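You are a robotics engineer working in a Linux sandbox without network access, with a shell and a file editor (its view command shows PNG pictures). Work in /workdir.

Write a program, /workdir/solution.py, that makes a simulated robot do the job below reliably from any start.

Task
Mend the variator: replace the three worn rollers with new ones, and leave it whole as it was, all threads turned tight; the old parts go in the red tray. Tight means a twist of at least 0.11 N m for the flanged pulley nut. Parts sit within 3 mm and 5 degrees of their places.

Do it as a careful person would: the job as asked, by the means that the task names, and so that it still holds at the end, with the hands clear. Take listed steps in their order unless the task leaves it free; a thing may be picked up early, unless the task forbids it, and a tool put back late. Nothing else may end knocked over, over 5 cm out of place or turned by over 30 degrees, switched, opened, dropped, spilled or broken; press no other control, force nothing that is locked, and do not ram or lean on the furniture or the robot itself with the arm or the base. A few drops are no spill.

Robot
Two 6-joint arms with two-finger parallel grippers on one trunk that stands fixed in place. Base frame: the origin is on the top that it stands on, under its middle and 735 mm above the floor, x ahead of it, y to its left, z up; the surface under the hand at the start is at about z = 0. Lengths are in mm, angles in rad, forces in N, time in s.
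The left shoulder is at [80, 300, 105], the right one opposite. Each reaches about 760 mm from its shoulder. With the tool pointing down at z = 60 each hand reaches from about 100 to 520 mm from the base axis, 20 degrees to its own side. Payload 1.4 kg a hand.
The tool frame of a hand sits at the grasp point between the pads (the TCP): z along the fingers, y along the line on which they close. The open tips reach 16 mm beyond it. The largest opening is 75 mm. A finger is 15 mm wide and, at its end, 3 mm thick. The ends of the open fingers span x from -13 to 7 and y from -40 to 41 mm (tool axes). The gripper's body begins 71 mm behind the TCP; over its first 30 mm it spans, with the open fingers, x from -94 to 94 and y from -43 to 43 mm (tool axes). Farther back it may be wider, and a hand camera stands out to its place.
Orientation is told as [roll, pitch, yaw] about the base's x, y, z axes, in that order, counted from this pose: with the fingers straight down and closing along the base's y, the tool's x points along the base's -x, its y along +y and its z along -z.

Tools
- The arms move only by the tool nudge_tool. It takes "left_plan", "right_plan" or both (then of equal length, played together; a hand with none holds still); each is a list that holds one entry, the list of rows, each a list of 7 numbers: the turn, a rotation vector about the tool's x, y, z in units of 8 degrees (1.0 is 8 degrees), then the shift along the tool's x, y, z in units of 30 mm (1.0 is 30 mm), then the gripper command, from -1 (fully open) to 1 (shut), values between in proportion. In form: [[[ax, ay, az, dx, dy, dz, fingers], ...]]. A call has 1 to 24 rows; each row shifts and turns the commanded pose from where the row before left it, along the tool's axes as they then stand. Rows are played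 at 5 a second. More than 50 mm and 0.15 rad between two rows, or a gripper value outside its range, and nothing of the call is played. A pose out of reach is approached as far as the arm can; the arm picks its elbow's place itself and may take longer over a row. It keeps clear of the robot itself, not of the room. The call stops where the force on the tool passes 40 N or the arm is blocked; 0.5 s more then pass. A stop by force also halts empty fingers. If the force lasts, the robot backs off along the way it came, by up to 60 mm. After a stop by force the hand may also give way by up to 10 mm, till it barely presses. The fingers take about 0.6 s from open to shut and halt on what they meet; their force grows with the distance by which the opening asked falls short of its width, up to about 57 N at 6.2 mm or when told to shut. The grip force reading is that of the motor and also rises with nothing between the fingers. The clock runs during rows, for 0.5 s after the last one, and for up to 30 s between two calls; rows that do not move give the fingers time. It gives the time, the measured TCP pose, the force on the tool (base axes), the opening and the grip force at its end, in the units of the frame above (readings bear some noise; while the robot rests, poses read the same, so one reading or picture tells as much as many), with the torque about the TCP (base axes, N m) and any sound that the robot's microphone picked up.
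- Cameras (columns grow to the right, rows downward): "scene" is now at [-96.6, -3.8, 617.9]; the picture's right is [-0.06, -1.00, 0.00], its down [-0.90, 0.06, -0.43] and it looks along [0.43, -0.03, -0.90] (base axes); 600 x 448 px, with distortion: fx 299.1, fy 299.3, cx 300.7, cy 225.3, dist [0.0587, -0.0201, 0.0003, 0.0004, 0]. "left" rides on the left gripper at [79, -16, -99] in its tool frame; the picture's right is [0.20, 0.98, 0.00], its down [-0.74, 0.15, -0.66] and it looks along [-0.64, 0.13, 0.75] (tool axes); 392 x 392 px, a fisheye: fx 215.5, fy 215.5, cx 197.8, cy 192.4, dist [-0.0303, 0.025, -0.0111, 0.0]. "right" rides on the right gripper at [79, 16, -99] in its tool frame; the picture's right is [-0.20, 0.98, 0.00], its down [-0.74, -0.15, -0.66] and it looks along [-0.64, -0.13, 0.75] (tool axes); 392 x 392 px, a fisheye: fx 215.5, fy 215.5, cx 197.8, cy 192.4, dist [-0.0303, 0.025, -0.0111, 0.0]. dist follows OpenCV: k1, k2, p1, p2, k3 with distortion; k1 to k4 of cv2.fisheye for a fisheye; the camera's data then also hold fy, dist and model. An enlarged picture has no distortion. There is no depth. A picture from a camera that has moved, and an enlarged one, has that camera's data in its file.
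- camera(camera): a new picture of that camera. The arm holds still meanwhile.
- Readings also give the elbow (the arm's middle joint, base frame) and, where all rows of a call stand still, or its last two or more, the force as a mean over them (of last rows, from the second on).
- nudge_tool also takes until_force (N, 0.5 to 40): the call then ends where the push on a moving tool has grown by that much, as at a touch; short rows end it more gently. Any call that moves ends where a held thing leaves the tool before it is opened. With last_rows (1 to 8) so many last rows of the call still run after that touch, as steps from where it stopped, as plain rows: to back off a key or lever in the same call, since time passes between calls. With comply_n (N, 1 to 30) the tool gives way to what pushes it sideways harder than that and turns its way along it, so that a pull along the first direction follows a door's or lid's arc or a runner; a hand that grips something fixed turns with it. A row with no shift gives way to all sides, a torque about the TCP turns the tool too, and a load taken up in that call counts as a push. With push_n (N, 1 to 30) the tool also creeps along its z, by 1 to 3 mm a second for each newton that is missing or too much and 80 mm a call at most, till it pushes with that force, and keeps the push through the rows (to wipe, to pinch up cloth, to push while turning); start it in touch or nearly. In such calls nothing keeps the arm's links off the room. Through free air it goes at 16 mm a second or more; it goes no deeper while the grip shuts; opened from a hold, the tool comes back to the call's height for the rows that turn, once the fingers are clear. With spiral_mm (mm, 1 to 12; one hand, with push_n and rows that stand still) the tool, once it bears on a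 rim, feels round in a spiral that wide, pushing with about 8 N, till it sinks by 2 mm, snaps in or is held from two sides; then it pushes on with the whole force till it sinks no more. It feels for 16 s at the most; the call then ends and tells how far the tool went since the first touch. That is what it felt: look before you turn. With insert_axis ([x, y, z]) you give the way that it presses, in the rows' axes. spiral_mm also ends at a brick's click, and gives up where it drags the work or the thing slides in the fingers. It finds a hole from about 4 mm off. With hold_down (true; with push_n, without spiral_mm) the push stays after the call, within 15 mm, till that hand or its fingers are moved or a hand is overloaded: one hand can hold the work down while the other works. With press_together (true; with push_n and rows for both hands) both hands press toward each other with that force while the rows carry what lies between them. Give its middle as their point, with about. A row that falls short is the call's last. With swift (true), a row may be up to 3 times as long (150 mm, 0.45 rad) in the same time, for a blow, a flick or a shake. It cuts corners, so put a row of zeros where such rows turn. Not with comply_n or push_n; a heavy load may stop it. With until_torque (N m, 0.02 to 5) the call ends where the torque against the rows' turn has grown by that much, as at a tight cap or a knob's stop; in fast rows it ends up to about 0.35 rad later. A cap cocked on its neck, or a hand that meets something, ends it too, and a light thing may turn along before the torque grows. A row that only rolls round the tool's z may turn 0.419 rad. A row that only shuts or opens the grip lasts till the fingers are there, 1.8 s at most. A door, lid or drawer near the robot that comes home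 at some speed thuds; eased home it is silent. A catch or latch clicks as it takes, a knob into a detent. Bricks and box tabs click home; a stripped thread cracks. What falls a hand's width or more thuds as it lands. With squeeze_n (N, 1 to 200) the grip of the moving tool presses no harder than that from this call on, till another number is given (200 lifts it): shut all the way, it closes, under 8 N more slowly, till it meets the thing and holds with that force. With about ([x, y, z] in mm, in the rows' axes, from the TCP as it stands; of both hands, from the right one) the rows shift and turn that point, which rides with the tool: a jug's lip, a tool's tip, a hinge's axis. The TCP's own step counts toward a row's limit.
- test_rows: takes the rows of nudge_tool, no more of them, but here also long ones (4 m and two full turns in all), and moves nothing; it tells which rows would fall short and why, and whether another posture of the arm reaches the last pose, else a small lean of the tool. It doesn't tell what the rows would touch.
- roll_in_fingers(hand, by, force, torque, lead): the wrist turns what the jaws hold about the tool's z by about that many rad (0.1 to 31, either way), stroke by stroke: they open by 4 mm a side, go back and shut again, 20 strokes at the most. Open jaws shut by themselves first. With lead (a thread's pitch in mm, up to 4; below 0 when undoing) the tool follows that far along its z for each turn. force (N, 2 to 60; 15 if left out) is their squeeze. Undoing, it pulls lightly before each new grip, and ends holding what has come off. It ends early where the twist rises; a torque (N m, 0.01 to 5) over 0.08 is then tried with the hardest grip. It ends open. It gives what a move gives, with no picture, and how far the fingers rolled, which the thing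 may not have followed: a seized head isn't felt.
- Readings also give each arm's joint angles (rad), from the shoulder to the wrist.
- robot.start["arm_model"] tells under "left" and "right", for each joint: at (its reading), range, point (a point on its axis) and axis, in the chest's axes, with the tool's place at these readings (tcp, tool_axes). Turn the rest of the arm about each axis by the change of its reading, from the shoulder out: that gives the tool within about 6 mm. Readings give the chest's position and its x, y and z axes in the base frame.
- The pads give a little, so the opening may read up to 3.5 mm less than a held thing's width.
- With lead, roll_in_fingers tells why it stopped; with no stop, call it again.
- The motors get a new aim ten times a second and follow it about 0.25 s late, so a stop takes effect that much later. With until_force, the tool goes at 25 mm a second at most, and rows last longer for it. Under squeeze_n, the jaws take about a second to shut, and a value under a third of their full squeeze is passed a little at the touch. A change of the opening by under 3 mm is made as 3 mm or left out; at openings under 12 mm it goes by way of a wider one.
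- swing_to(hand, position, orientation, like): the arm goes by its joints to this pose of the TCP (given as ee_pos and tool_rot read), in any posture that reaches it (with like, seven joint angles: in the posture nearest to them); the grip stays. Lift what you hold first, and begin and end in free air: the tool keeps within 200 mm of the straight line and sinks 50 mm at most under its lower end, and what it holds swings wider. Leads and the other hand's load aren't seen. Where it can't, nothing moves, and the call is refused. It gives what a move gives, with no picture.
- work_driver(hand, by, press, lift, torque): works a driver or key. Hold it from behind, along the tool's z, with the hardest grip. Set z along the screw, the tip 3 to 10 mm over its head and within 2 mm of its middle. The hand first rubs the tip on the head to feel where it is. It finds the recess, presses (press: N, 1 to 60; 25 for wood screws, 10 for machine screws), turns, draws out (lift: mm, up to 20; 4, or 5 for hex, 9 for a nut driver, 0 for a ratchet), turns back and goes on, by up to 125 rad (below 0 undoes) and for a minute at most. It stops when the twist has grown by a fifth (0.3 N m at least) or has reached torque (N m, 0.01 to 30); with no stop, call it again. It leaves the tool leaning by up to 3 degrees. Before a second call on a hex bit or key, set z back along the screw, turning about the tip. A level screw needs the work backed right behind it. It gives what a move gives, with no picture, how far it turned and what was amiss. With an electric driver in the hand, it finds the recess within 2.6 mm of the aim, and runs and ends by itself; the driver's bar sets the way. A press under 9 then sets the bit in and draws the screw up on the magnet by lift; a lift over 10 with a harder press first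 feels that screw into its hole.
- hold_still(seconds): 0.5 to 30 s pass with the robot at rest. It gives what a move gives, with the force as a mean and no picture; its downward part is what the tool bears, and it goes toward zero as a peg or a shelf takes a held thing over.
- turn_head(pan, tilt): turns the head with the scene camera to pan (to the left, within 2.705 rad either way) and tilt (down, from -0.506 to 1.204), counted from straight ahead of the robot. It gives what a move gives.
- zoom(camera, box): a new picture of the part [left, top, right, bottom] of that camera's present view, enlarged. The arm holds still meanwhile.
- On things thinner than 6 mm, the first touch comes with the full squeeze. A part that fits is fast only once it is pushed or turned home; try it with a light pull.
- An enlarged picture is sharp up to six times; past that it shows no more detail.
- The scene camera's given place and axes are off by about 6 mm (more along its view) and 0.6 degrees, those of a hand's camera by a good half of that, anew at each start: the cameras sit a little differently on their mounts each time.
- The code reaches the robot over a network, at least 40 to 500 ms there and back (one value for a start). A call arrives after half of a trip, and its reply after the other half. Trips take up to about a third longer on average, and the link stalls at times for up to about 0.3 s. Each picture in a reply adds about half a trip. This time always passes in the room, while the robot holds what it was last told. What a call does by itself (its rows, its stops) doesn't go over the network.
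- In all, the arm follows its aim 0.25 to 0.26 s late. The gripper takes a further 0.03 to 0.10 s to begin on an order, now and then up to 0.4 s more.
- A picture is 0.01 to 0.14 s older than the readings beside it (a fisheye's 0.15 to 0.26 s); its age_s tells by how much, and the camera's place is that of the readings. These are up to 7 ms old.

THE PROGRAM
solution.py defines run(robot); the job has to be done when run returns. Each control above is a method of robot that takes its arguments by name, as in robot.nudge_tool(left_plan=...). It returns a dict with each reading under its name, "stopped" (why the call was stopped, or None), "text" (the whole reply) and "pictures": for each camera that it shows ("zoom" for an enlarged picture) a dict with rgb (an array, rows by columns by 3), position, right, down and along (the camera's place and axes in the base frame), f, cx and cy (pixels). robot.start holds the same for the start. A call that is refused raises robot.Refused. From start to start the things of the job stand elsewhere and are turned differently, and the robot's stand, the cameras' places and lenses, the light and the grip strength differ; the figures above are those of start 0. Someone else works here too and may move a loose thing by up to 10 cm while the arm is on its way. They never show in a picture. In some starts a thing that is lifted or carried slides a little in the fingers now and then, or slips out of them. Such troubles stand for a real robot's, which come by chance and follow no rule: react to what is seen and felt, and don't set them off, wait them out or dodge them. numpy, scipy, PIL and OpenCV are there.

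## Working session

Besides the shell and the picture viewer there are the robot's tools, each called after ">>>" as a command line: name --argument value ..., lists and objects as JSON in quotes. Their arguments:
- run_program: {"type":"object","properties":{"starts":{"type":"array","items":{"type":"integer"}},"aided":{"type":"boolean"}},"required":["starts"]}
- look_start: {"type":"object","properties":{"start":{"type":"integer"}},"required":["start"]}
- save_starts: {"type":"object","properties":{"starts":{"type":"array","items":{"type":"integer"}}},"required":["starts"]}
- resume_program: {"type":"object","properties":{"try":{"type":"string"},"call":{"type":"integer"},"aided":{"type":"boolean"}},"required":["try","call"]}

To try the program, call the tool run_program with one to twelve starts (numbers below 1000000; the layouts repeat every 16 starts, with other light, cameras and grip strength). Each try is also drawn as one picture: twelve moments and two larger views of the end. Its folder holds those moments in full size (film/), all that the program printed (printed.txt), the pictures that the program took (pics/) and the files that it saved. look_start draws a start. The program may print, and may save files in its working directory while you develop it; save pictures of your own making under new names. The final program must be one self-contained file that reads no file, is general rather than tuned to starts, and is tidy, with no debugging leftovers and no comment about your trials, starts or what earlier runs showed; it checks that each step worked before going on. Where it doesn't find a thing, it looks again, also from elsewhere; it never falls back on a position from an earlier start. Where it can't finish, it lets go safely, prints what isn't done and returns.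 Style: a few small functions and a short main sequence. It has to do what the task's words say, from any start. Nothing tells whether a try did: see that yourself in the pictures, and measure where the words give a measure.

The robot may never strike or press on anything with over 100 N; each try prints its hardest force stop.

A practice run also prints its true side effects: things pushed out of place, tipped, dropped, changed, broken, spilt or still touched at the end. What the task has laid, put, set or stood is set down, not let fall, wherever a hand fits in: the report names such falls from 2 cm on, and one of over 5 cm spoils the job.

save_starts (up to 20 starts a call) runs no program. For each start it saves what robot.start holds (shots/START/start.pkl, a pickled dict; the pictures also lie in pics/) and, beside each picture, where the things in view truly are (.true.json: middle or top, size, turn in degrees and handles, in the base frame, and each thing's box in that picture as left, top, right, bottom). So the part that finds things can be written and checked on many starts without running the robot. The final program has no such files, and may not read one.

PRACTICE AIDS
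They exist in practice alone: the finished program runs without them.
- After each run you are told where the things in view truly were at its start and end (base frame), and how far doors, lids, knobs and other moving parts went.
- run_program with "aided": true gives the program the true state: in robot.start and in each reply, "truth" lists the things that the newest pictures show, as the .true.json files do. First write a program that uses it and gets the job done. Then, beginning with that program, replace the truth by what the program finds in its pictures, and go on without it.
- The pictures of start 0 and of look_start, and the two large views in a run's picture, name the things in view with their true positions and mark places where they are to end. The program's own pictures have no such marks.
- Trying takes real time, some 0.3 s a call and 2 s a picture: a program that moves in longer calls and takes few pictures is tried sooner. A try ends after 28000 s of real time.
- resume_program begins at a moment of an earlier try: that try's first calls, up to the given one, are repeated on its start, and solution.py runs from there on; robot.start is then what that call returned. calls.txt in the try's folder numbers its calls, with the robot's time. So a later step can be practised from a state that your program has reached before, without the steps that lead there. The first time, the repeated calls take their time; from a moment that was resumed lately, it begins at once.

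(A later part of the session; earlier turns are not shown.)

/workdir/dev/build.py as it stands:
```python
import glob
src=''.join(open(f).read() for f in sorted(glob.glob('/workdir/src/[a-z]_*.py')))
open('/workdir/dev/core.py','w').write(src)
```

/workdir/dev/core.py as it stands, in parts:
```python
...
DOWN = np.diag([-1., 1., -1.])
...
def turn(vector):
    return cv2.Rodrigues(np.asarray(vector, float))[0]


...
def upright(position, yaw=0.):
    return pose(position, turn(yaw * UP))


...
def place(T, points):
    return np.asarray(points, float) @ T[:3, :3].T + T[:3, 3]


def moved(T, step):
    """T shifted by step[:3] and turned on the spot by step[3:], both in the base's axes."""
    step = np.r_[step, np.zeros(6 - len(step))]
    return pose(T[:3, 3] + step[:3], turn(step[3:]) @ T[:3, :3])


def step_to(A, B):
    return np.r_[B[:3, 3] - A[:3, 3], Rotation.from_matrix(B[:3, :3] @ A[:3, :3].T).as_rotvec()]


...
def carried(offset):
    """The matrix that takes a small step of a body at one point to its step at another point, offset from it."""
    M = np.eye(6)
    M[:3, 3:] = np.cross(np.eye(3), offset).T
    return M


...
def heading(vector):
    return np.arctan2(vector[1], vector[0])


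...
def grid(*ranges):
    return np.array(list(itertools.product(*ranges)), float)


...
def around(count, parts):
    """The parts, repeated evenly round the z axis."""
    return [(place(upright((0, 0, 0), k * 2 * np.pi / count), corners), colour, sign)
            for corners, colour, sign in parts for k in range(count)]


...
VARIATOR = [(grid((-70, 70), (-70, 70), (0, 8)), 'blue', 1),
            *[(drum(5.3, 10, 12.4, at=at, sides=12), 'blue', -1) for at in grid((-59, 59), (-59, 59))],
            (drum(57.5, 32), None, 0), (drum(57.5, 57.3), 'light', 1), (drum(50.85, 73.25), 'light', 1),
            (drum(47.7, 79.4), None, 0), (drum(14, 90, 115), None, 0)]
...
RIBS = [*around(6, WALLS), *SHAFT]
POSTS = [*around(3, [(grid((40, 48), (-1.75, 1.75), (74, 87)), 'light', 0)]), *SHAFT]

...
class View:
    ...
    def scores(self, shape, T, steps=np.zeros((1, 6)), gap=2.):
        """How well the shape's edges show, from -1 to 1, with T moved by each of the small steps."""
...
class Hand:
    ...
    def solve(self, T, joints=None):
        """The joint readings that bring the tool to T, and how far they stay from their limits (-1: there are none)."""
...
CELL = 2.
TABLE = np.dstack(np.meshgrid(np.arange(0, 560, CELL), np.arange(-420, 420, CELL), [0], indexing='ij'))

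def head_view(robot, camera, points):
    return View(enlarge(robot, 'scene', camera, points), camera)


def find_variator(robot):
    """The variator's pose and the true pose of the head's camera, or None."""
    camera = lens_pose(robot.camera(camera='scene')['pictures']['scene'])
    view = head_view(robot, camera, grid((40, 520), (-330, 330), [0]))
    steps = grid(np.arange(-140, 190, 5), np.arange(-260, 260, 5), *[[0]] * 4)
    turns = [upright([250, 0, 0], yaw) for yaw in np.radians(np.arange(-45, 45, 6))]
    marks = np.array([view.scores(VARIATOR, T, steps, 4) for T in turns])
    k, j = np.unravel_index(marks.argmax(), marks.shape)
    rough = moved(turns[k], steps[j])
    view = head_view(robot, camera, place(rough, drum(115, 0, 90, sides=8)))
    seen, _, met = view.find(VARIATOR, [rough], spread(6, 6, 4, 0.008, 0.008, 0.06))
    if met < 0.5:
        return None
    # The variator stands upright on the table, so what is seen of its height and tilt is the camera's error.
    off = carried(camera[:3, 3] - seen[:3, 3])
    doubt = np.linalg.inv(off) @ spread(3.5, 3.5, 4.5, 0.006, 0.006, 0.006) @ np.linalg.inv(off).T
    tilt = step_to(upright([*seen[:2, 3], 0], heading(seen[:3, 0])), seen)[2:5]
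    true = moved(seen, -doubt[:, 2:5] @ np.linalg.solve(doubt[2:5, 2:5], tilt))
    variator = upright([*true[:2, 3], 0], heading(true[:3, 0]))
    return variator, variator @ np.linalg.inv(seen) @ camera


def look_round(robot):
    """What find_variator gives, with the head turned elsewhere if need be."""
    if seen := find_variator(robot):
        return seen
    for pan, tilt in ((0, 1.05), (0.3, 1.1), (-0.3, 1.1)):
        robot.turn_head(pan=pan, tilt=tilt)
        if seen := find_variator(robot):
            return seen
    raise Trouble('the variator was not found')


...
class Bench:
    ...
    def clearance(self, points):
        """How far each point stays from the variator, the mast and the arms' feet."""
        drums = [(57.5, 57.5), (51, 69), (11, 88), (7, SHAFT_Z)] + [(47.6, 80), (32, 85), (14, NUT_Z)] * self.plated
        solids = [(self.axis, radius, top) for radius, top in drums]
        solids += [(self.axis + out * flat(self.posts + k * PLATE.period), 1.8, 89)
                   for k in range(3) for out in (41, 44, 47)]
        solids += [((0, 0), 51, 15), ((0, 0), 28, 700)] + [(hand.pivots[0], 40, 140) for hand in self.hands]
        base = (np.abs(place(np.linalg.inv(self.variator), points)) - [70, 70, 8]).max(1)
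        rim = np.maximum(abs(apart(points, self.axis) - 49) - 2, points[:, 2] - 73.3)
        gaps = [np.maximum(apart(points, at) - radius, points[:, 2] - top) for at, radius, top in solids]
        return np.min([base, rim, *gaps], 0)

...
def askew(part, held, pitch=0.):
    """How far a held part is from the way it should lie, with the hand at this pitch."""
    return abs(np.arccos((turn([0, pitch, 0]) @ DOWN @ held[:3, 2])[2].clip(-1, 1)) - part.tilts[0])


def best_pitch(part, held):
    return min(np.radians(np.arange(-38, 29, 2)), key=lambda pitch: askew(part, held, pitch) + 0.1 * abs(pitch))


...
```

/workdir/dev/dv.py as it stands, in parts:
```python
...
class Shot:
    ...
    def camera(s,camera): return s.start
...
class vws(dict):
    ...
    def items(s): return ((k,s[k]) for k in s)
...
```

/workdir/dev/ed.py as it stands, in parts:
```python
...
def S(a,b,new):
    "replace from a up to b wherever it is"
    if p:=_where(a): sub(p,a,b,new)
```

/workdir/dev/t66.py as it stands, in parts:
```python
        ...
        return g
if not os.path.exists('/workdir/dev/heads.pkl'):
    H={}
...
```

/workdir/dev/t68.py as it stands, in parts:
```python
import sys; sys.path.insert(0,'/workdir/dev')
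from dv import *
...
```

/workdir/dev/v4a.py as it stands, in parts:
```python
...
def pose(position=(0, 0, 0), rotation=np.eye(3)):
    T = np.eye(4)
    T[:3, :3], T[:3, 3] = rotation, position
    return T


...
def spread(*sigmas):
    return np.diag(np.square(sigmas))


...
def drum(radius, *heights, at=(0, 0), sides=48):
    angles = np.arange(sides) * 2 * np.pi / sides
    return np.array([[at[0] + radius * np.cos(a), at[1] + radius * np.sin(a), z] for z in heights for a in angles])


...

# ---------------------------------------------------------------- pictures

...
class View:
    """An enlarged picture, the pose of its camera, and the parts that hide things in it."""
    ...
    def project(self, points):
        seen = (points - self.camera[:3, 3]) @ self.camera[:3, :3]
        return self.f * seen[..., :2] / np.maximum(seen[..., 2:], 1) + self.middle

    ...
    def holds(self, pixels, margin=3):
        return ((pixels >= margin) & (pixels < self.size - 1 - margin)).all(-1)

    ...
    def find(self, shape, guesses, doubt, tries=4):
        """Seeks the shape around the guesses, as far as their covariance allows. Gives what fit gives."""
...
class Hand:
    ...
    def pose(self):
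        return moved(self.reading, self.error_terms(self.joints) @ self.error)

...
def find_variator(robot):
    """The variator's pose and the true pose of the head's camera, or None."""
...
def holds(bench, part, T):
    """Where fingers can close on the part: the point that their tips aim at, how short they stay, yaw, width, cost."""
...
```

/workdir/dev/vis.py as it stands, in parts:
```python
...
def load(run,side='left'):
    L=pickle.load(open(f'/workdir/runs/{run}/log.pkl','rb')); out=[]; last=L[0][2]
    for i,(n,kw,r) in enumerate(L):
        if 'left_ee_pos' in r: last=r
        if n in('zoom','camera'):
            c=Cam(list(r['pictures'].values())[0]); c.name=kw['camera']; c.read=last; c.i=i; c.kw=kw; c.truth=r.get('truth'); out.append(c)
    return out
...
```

View /workdir/pics/a.png

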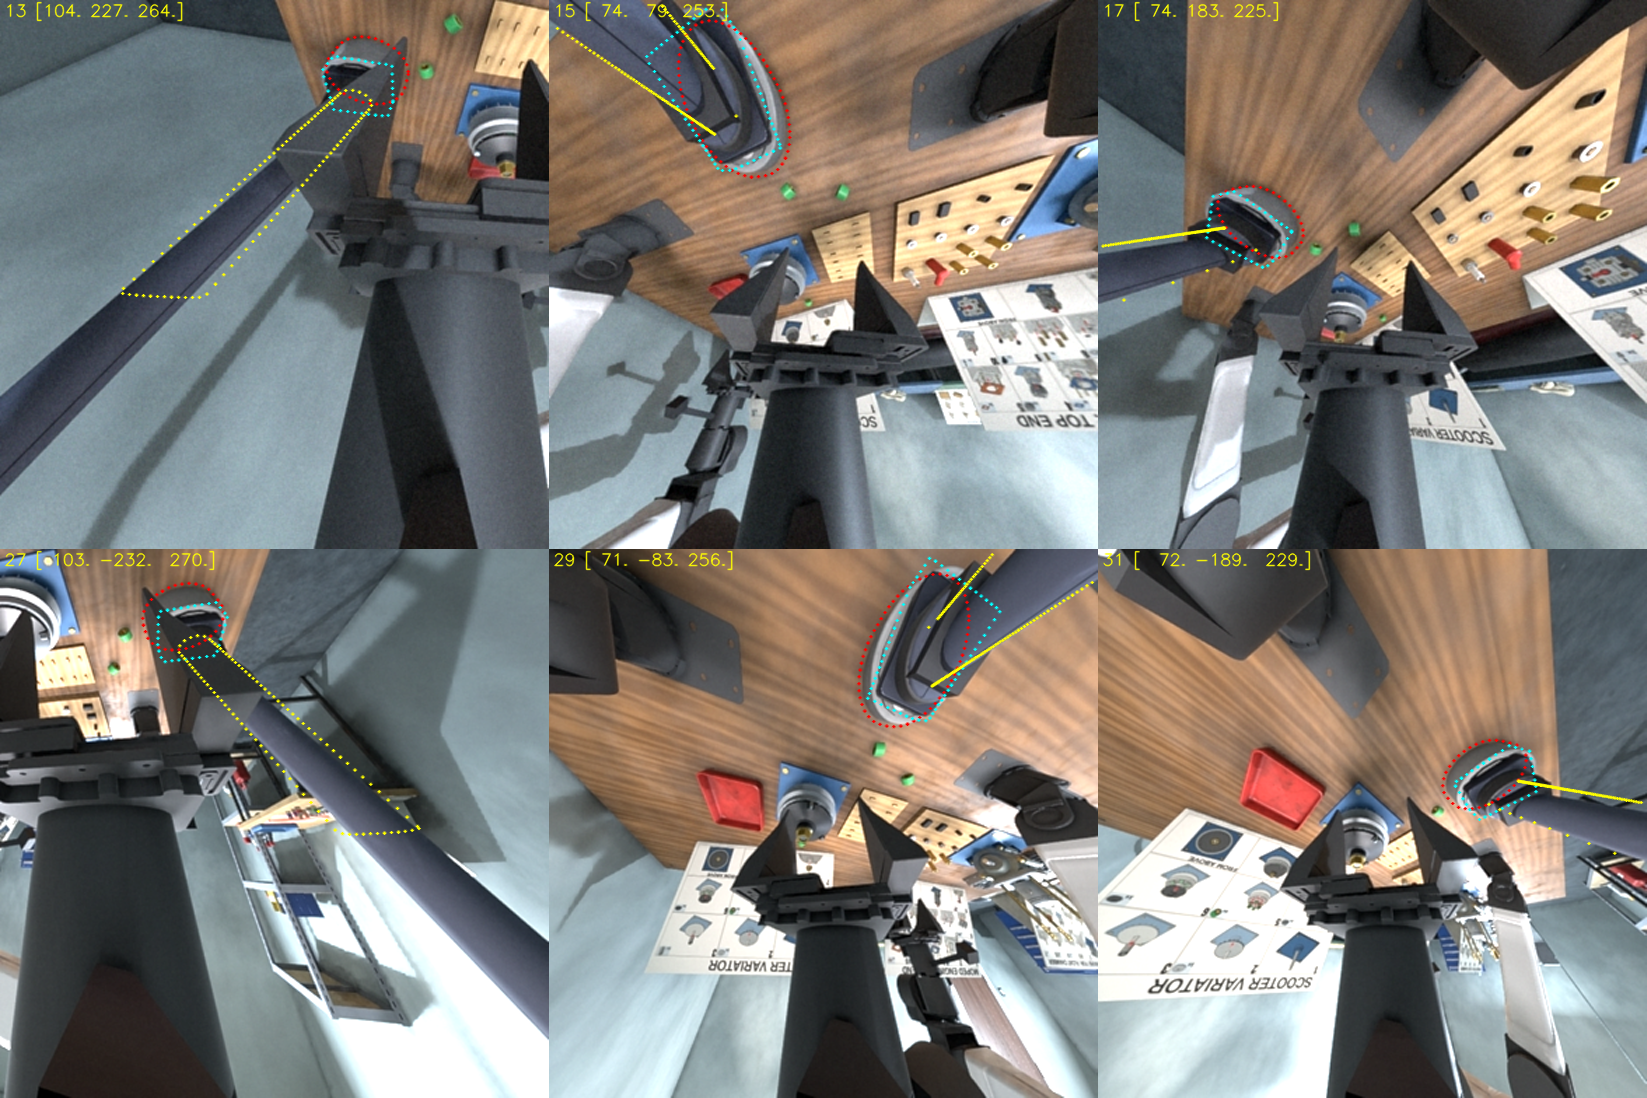

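```bash
cd /workdir
cat > dev/t67.py <<'E'
import sys; sys.path.insert(0,'/workdir/dev')
from dv import *
class Rep:
    def __init__(s,L): s.L=L; s.i=0; s.start=L[0][2]
    def __getattr__(s,n):
        def g(**k): s.i+=1; assert s.L[s.i][0]==n; return s.L[s.i][2]
        return g
import importlib.util
sp=importlib.util.spec_from_file_location('v4a','/workdir/dev/v4a.py'); old=importlib.util.module_from_spec(sp); sys.modules['v4a']=old; sp.loader.exec_module(old)
H=pickle.load(open('/workdir/dev/heads.pkl','rb')); D=[]
for k,L in sorted(H.items()):
    var,cam=old.find_variator(Rep(L)); tv=np.array([t['centre'] for t in L[0][2]['truth'] if 'sliding' in t['name']][0],float)*[1,1,0]
    pic=L[2][2]['pictures']['zoom']; v=View(pic,cam)
    if v.holds(v.project(drum(50,0))).mean()>.7: D.append((v,var[:3,3]-tv))
print(len(D))
for r,h in ((54,25),(53,25),(52,25),(53,20),(54,15)):
    shape=[(drum(r,0,h),'blue',1),(np.vstack([drum(24,70),drum(24,400,at=(-102,0))]),None,0)]
    R=[]
    for v,e in D:
        T,_,met=v.find(shape,[pose()],spread(6,6,1e-2,1e-4,1e-4,1e-4)); R.append([*(T[:2,3]-e[:2]),met])
    R=np.array(R); print(r,h,R.mean(0),R.std(0),R[:,2].min().round(2),np.abs(R[:,:2]-R[:,:2].mean(0)).max(0))
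E
python3 dev/t67.py
```

```text
27
54 25 [1.09 1.56 0.59] [0.6  2.66 0.07] 0.47 [1.8  5.41]
53 25 [1.63 0.95 0.75] [0.4  2.05 0.09] 0.66 [1.31 4.  ]
52 25 [2.52 0.53 0.99] [0.39 1.71 0.01] 0.94 [1.36 3.08]
53 20 [2.72 0.7  0.93] [0.4  1.87 0.07] 0.75 [1.19 3.49]
54 15 [3.07 1.03 0.76] [0.45 2.23 0.09] 0.67 [1.27 4.65]
```

```bash
cd /workdir && cat dev/ed.py | head -30; cat > /tmp/e1.py <<'E'
import sys; sys.path.insert(0,'/workdir/dev')
from ed import *
R("""POSTS = [*around(3,""","""LEAN = 0.31  # how far the mast's column leans back for each mm of height
MAST = [(drum(52, 0, 25), 'blue', 1), (np.vstack([drum(24, 70), drum(24, 400, at=(-330 * LEAN, 0))]), None, 0)]
POSTS = [*around(3,""")
R("np.arange(0, 560, CELL)","np.arange(-80, 560, CELL)")
S("""    view = head_view(robot, camera, grid((40, 520), (-330, 330), [0]))""","""def look_round""",
'''    wide = head_view(robot, camera, grid((-60, 500), (-330, 330), [0]))
    steps = grid(np.arange(-140, 190, 5), np.arange(-260, 260, 5), *[[0]] * 4)
    turns = [upright([250, 0, 0], yaw) for yaw in np.radians(np.arange(-45, 45, 6))]
    marks = np.array([wide.scores(VARIATOR, T, steps, 4) for T in turns])
    k, j = np.unravel_index(marks.argmax(), marks.shape)
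    rough = moved(turns[k], steps[j])
    view = head_view(robot, camera, place(rough, drum(115, 0, 90, sides=8)))
    seen, _, met = view.find(VARIATOR, [rough], spread(6, 6, 4, 0.008, 0.008, 0.06))
    if met < 0.5:
        return None
    # The variator stands upright on the table, so what is seen of its height and tilt is the camera's error;
    # and so is the way from the base's origin to where the mast's foot is seen.
    off = carried(camera[:3, 3] - seen[:3, 3])
    doubt = np.linalg.inv(off) @ spread(3.5, 3.5, 4.5, 0.006, 0.006, 0.006) @ np.linalg.inv(off).T
    tilt = step_to(upright([*seen[:2, 3], 0], heading(seen[:3, 0])), seen)[2:5]
    true = moved(seen, -doubt[:, 2:5] @ np.linalg.solve(doubt[2:5, 2:5], tilt))
    variator = upright([*true[:2, 3], 0], heading(true[:3, 0]))
    wide.camera = variator @ np.linalg.inv(seen) @ camera
    foot, _, met = wide.find(MAST, [pose()], spread(6, 6, 0.01, 1e-4, 1e-4, 1e-4))
    return [moved(T, -foot[:2, 3] * (met > 0.7)) for T in (variator, wide.camera)]


''')
R("""        solids += [((0, 0), 51, 15), ((0, 0), 28, 700)] + [(hand.pivots[0], 40, 140) for hand in self.hands]
""","""        solids += [((0, 0), 52, 25), ((0, 0), 45, 55), (np.outer(70 - points[:, 2], (LEAN, 0)), 21, 700)]
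        solids += [(hand.pivots[0], 40, 140) for hand in self.hands]
""")
R("""    return abs(np.arccos((turn([0, pitch, 0]) @ DOWN @ held[:3, 2])[2].clip(-1, 1)) - part.tilts[0])""",
"""    return abs(np.arccos((np.sin(pitch) * held[0, 2] - np.cos(pitch) * held[2, 2]).clip(-1, 1)) - part.tilts[0])""")
R("""    return min(np.radians(np.arange(-38, 29, 2)), key=lambda pitch: askew(part, held, pitch) + 0.1 * abs(pitch))""",
"""    pitches = np.radians(np.arange(-38, 29, 2))
    return pitches[np.argmin(askew(part, held, pitches) + 0.1 * abs(pitches))]""")
E
python3 /tmp/e1.py && python3 dev/build.py && grep -n "def look_round" -B3 dev/core.py | head; python3 - <<'E'
import sys; sys.path.insert(0,'/workdir/dev')
import core, v4a, numpy as np
from scipy.spatial.transform import Rotation as Ro
for k in range(5):
    h=core.pose((0,0,0),Ro.random().as_matrix()); print(core.best_pitch(core.NEW,h)-v4a.best_pitch(v4a.NEW,h),core.askew(core.NUT,h,.3)-v4a.askew(v4a.NUT,h,.3))
E
```

```text
import os; os.chdir('/workdir')
def sub(p,a,b,new):
    s=open(p).read(); i=s.index(a); j=s.index(b,i) if b else len(s); open(p,'w').write(s[:i]+new+s[j:])
def rep(p,a,b):
    s=open(p).read(); assert a in s,a; open(p,'w').write(s.replace(a,b))
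A,B,C,D,E,F,G=sorted(__import__('glob').glob('src/[a-g]_*.py'))
def _where(a):
    hits=[p for p in (A,B,C,D,E,F,G) if a in open(p).read()]
    if len(hits)!=1: print('!!! NOT APPLIED',len(hits),a[:70].replace('\n','|')); return None
    return hits[0]
def R(a,b):
    "replace text wherever it is"
    if p:=_where(a): rep(p,a,b)
def S(a,b,new):
    "replace from a up to b wherever it is"
    if p:=_where(a): sub(p,a,b,new)
718-    return [moved(T, -foot[:2, 3] * (met > 0.7)) for T in (variator, wide.camera)]
719-
720-
721:def look_round(robot):
0.0 0.0
0.0 0.0
0.0 0.0
0.0 0.0
0.0 0.0
```

```bash
cd /workdir; ls; ls src dev | head -150; wc -l src/*.py
```

```text
dev
pics
runs
shots
solution.py
src
start0
dev:
__pycache__
base.py
build.py
core.py
devsol.py
dropsol.py
dv.py
ed.py
fit.py
heads.pkl
kin.py
loc.py
mastsol.py
mkset.py
mont.py
reachsol.py
ressol.py
rp.py
set.pkl
src_v1
src_v2
src_v3a
src_v4a
sv.py
t1.py
t10.py
t11.py
t12.py
t13.py
t14.py
t15.py
t16.py
t17.py
t18.py
t19.py
t2.py
t20.py
t21.py
t22.py
t23.py
t24.py
t25.py
t26.py
t27.py
t28.py
t29.py
t3.py
t30.py
t31.py
t32.py
t33.py
t34.py
t35.py
t36.py
t37.py
t38.py
t39.py
t4.py
t40.py
t41.py
t42.py
t43.py
t44.py
t45.py
t46.py
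t47.py
t48.py
t49.py
t5.py
t50.py
t51.py
t52.py
t53.py
t54.py
t55.py
t56.py
t57.py
t6.py
t60.py
t61.py
t62.py
t63.py
t64.py
t65.py
t66.py
t67.py
t68.py
t7.py
t8.py
t9.py
v1_solution.py
v2a.py
v2b.py
v3a.py
v4a.py
views.py
vis.py
worn.pkl

src:
a_geom.py
b_vision.py
c_hand.py
d_scene.py
e_carry.py
f_job.py
g_main.py
  106 src/a_geom.py
  286 src/b_vision.py
  293 src/c_hand.py
  210 src/d_scene.py
  276 src/e_carry.py
  315 src/f_job.py
   38 src/g_main.py
 1524 total
```

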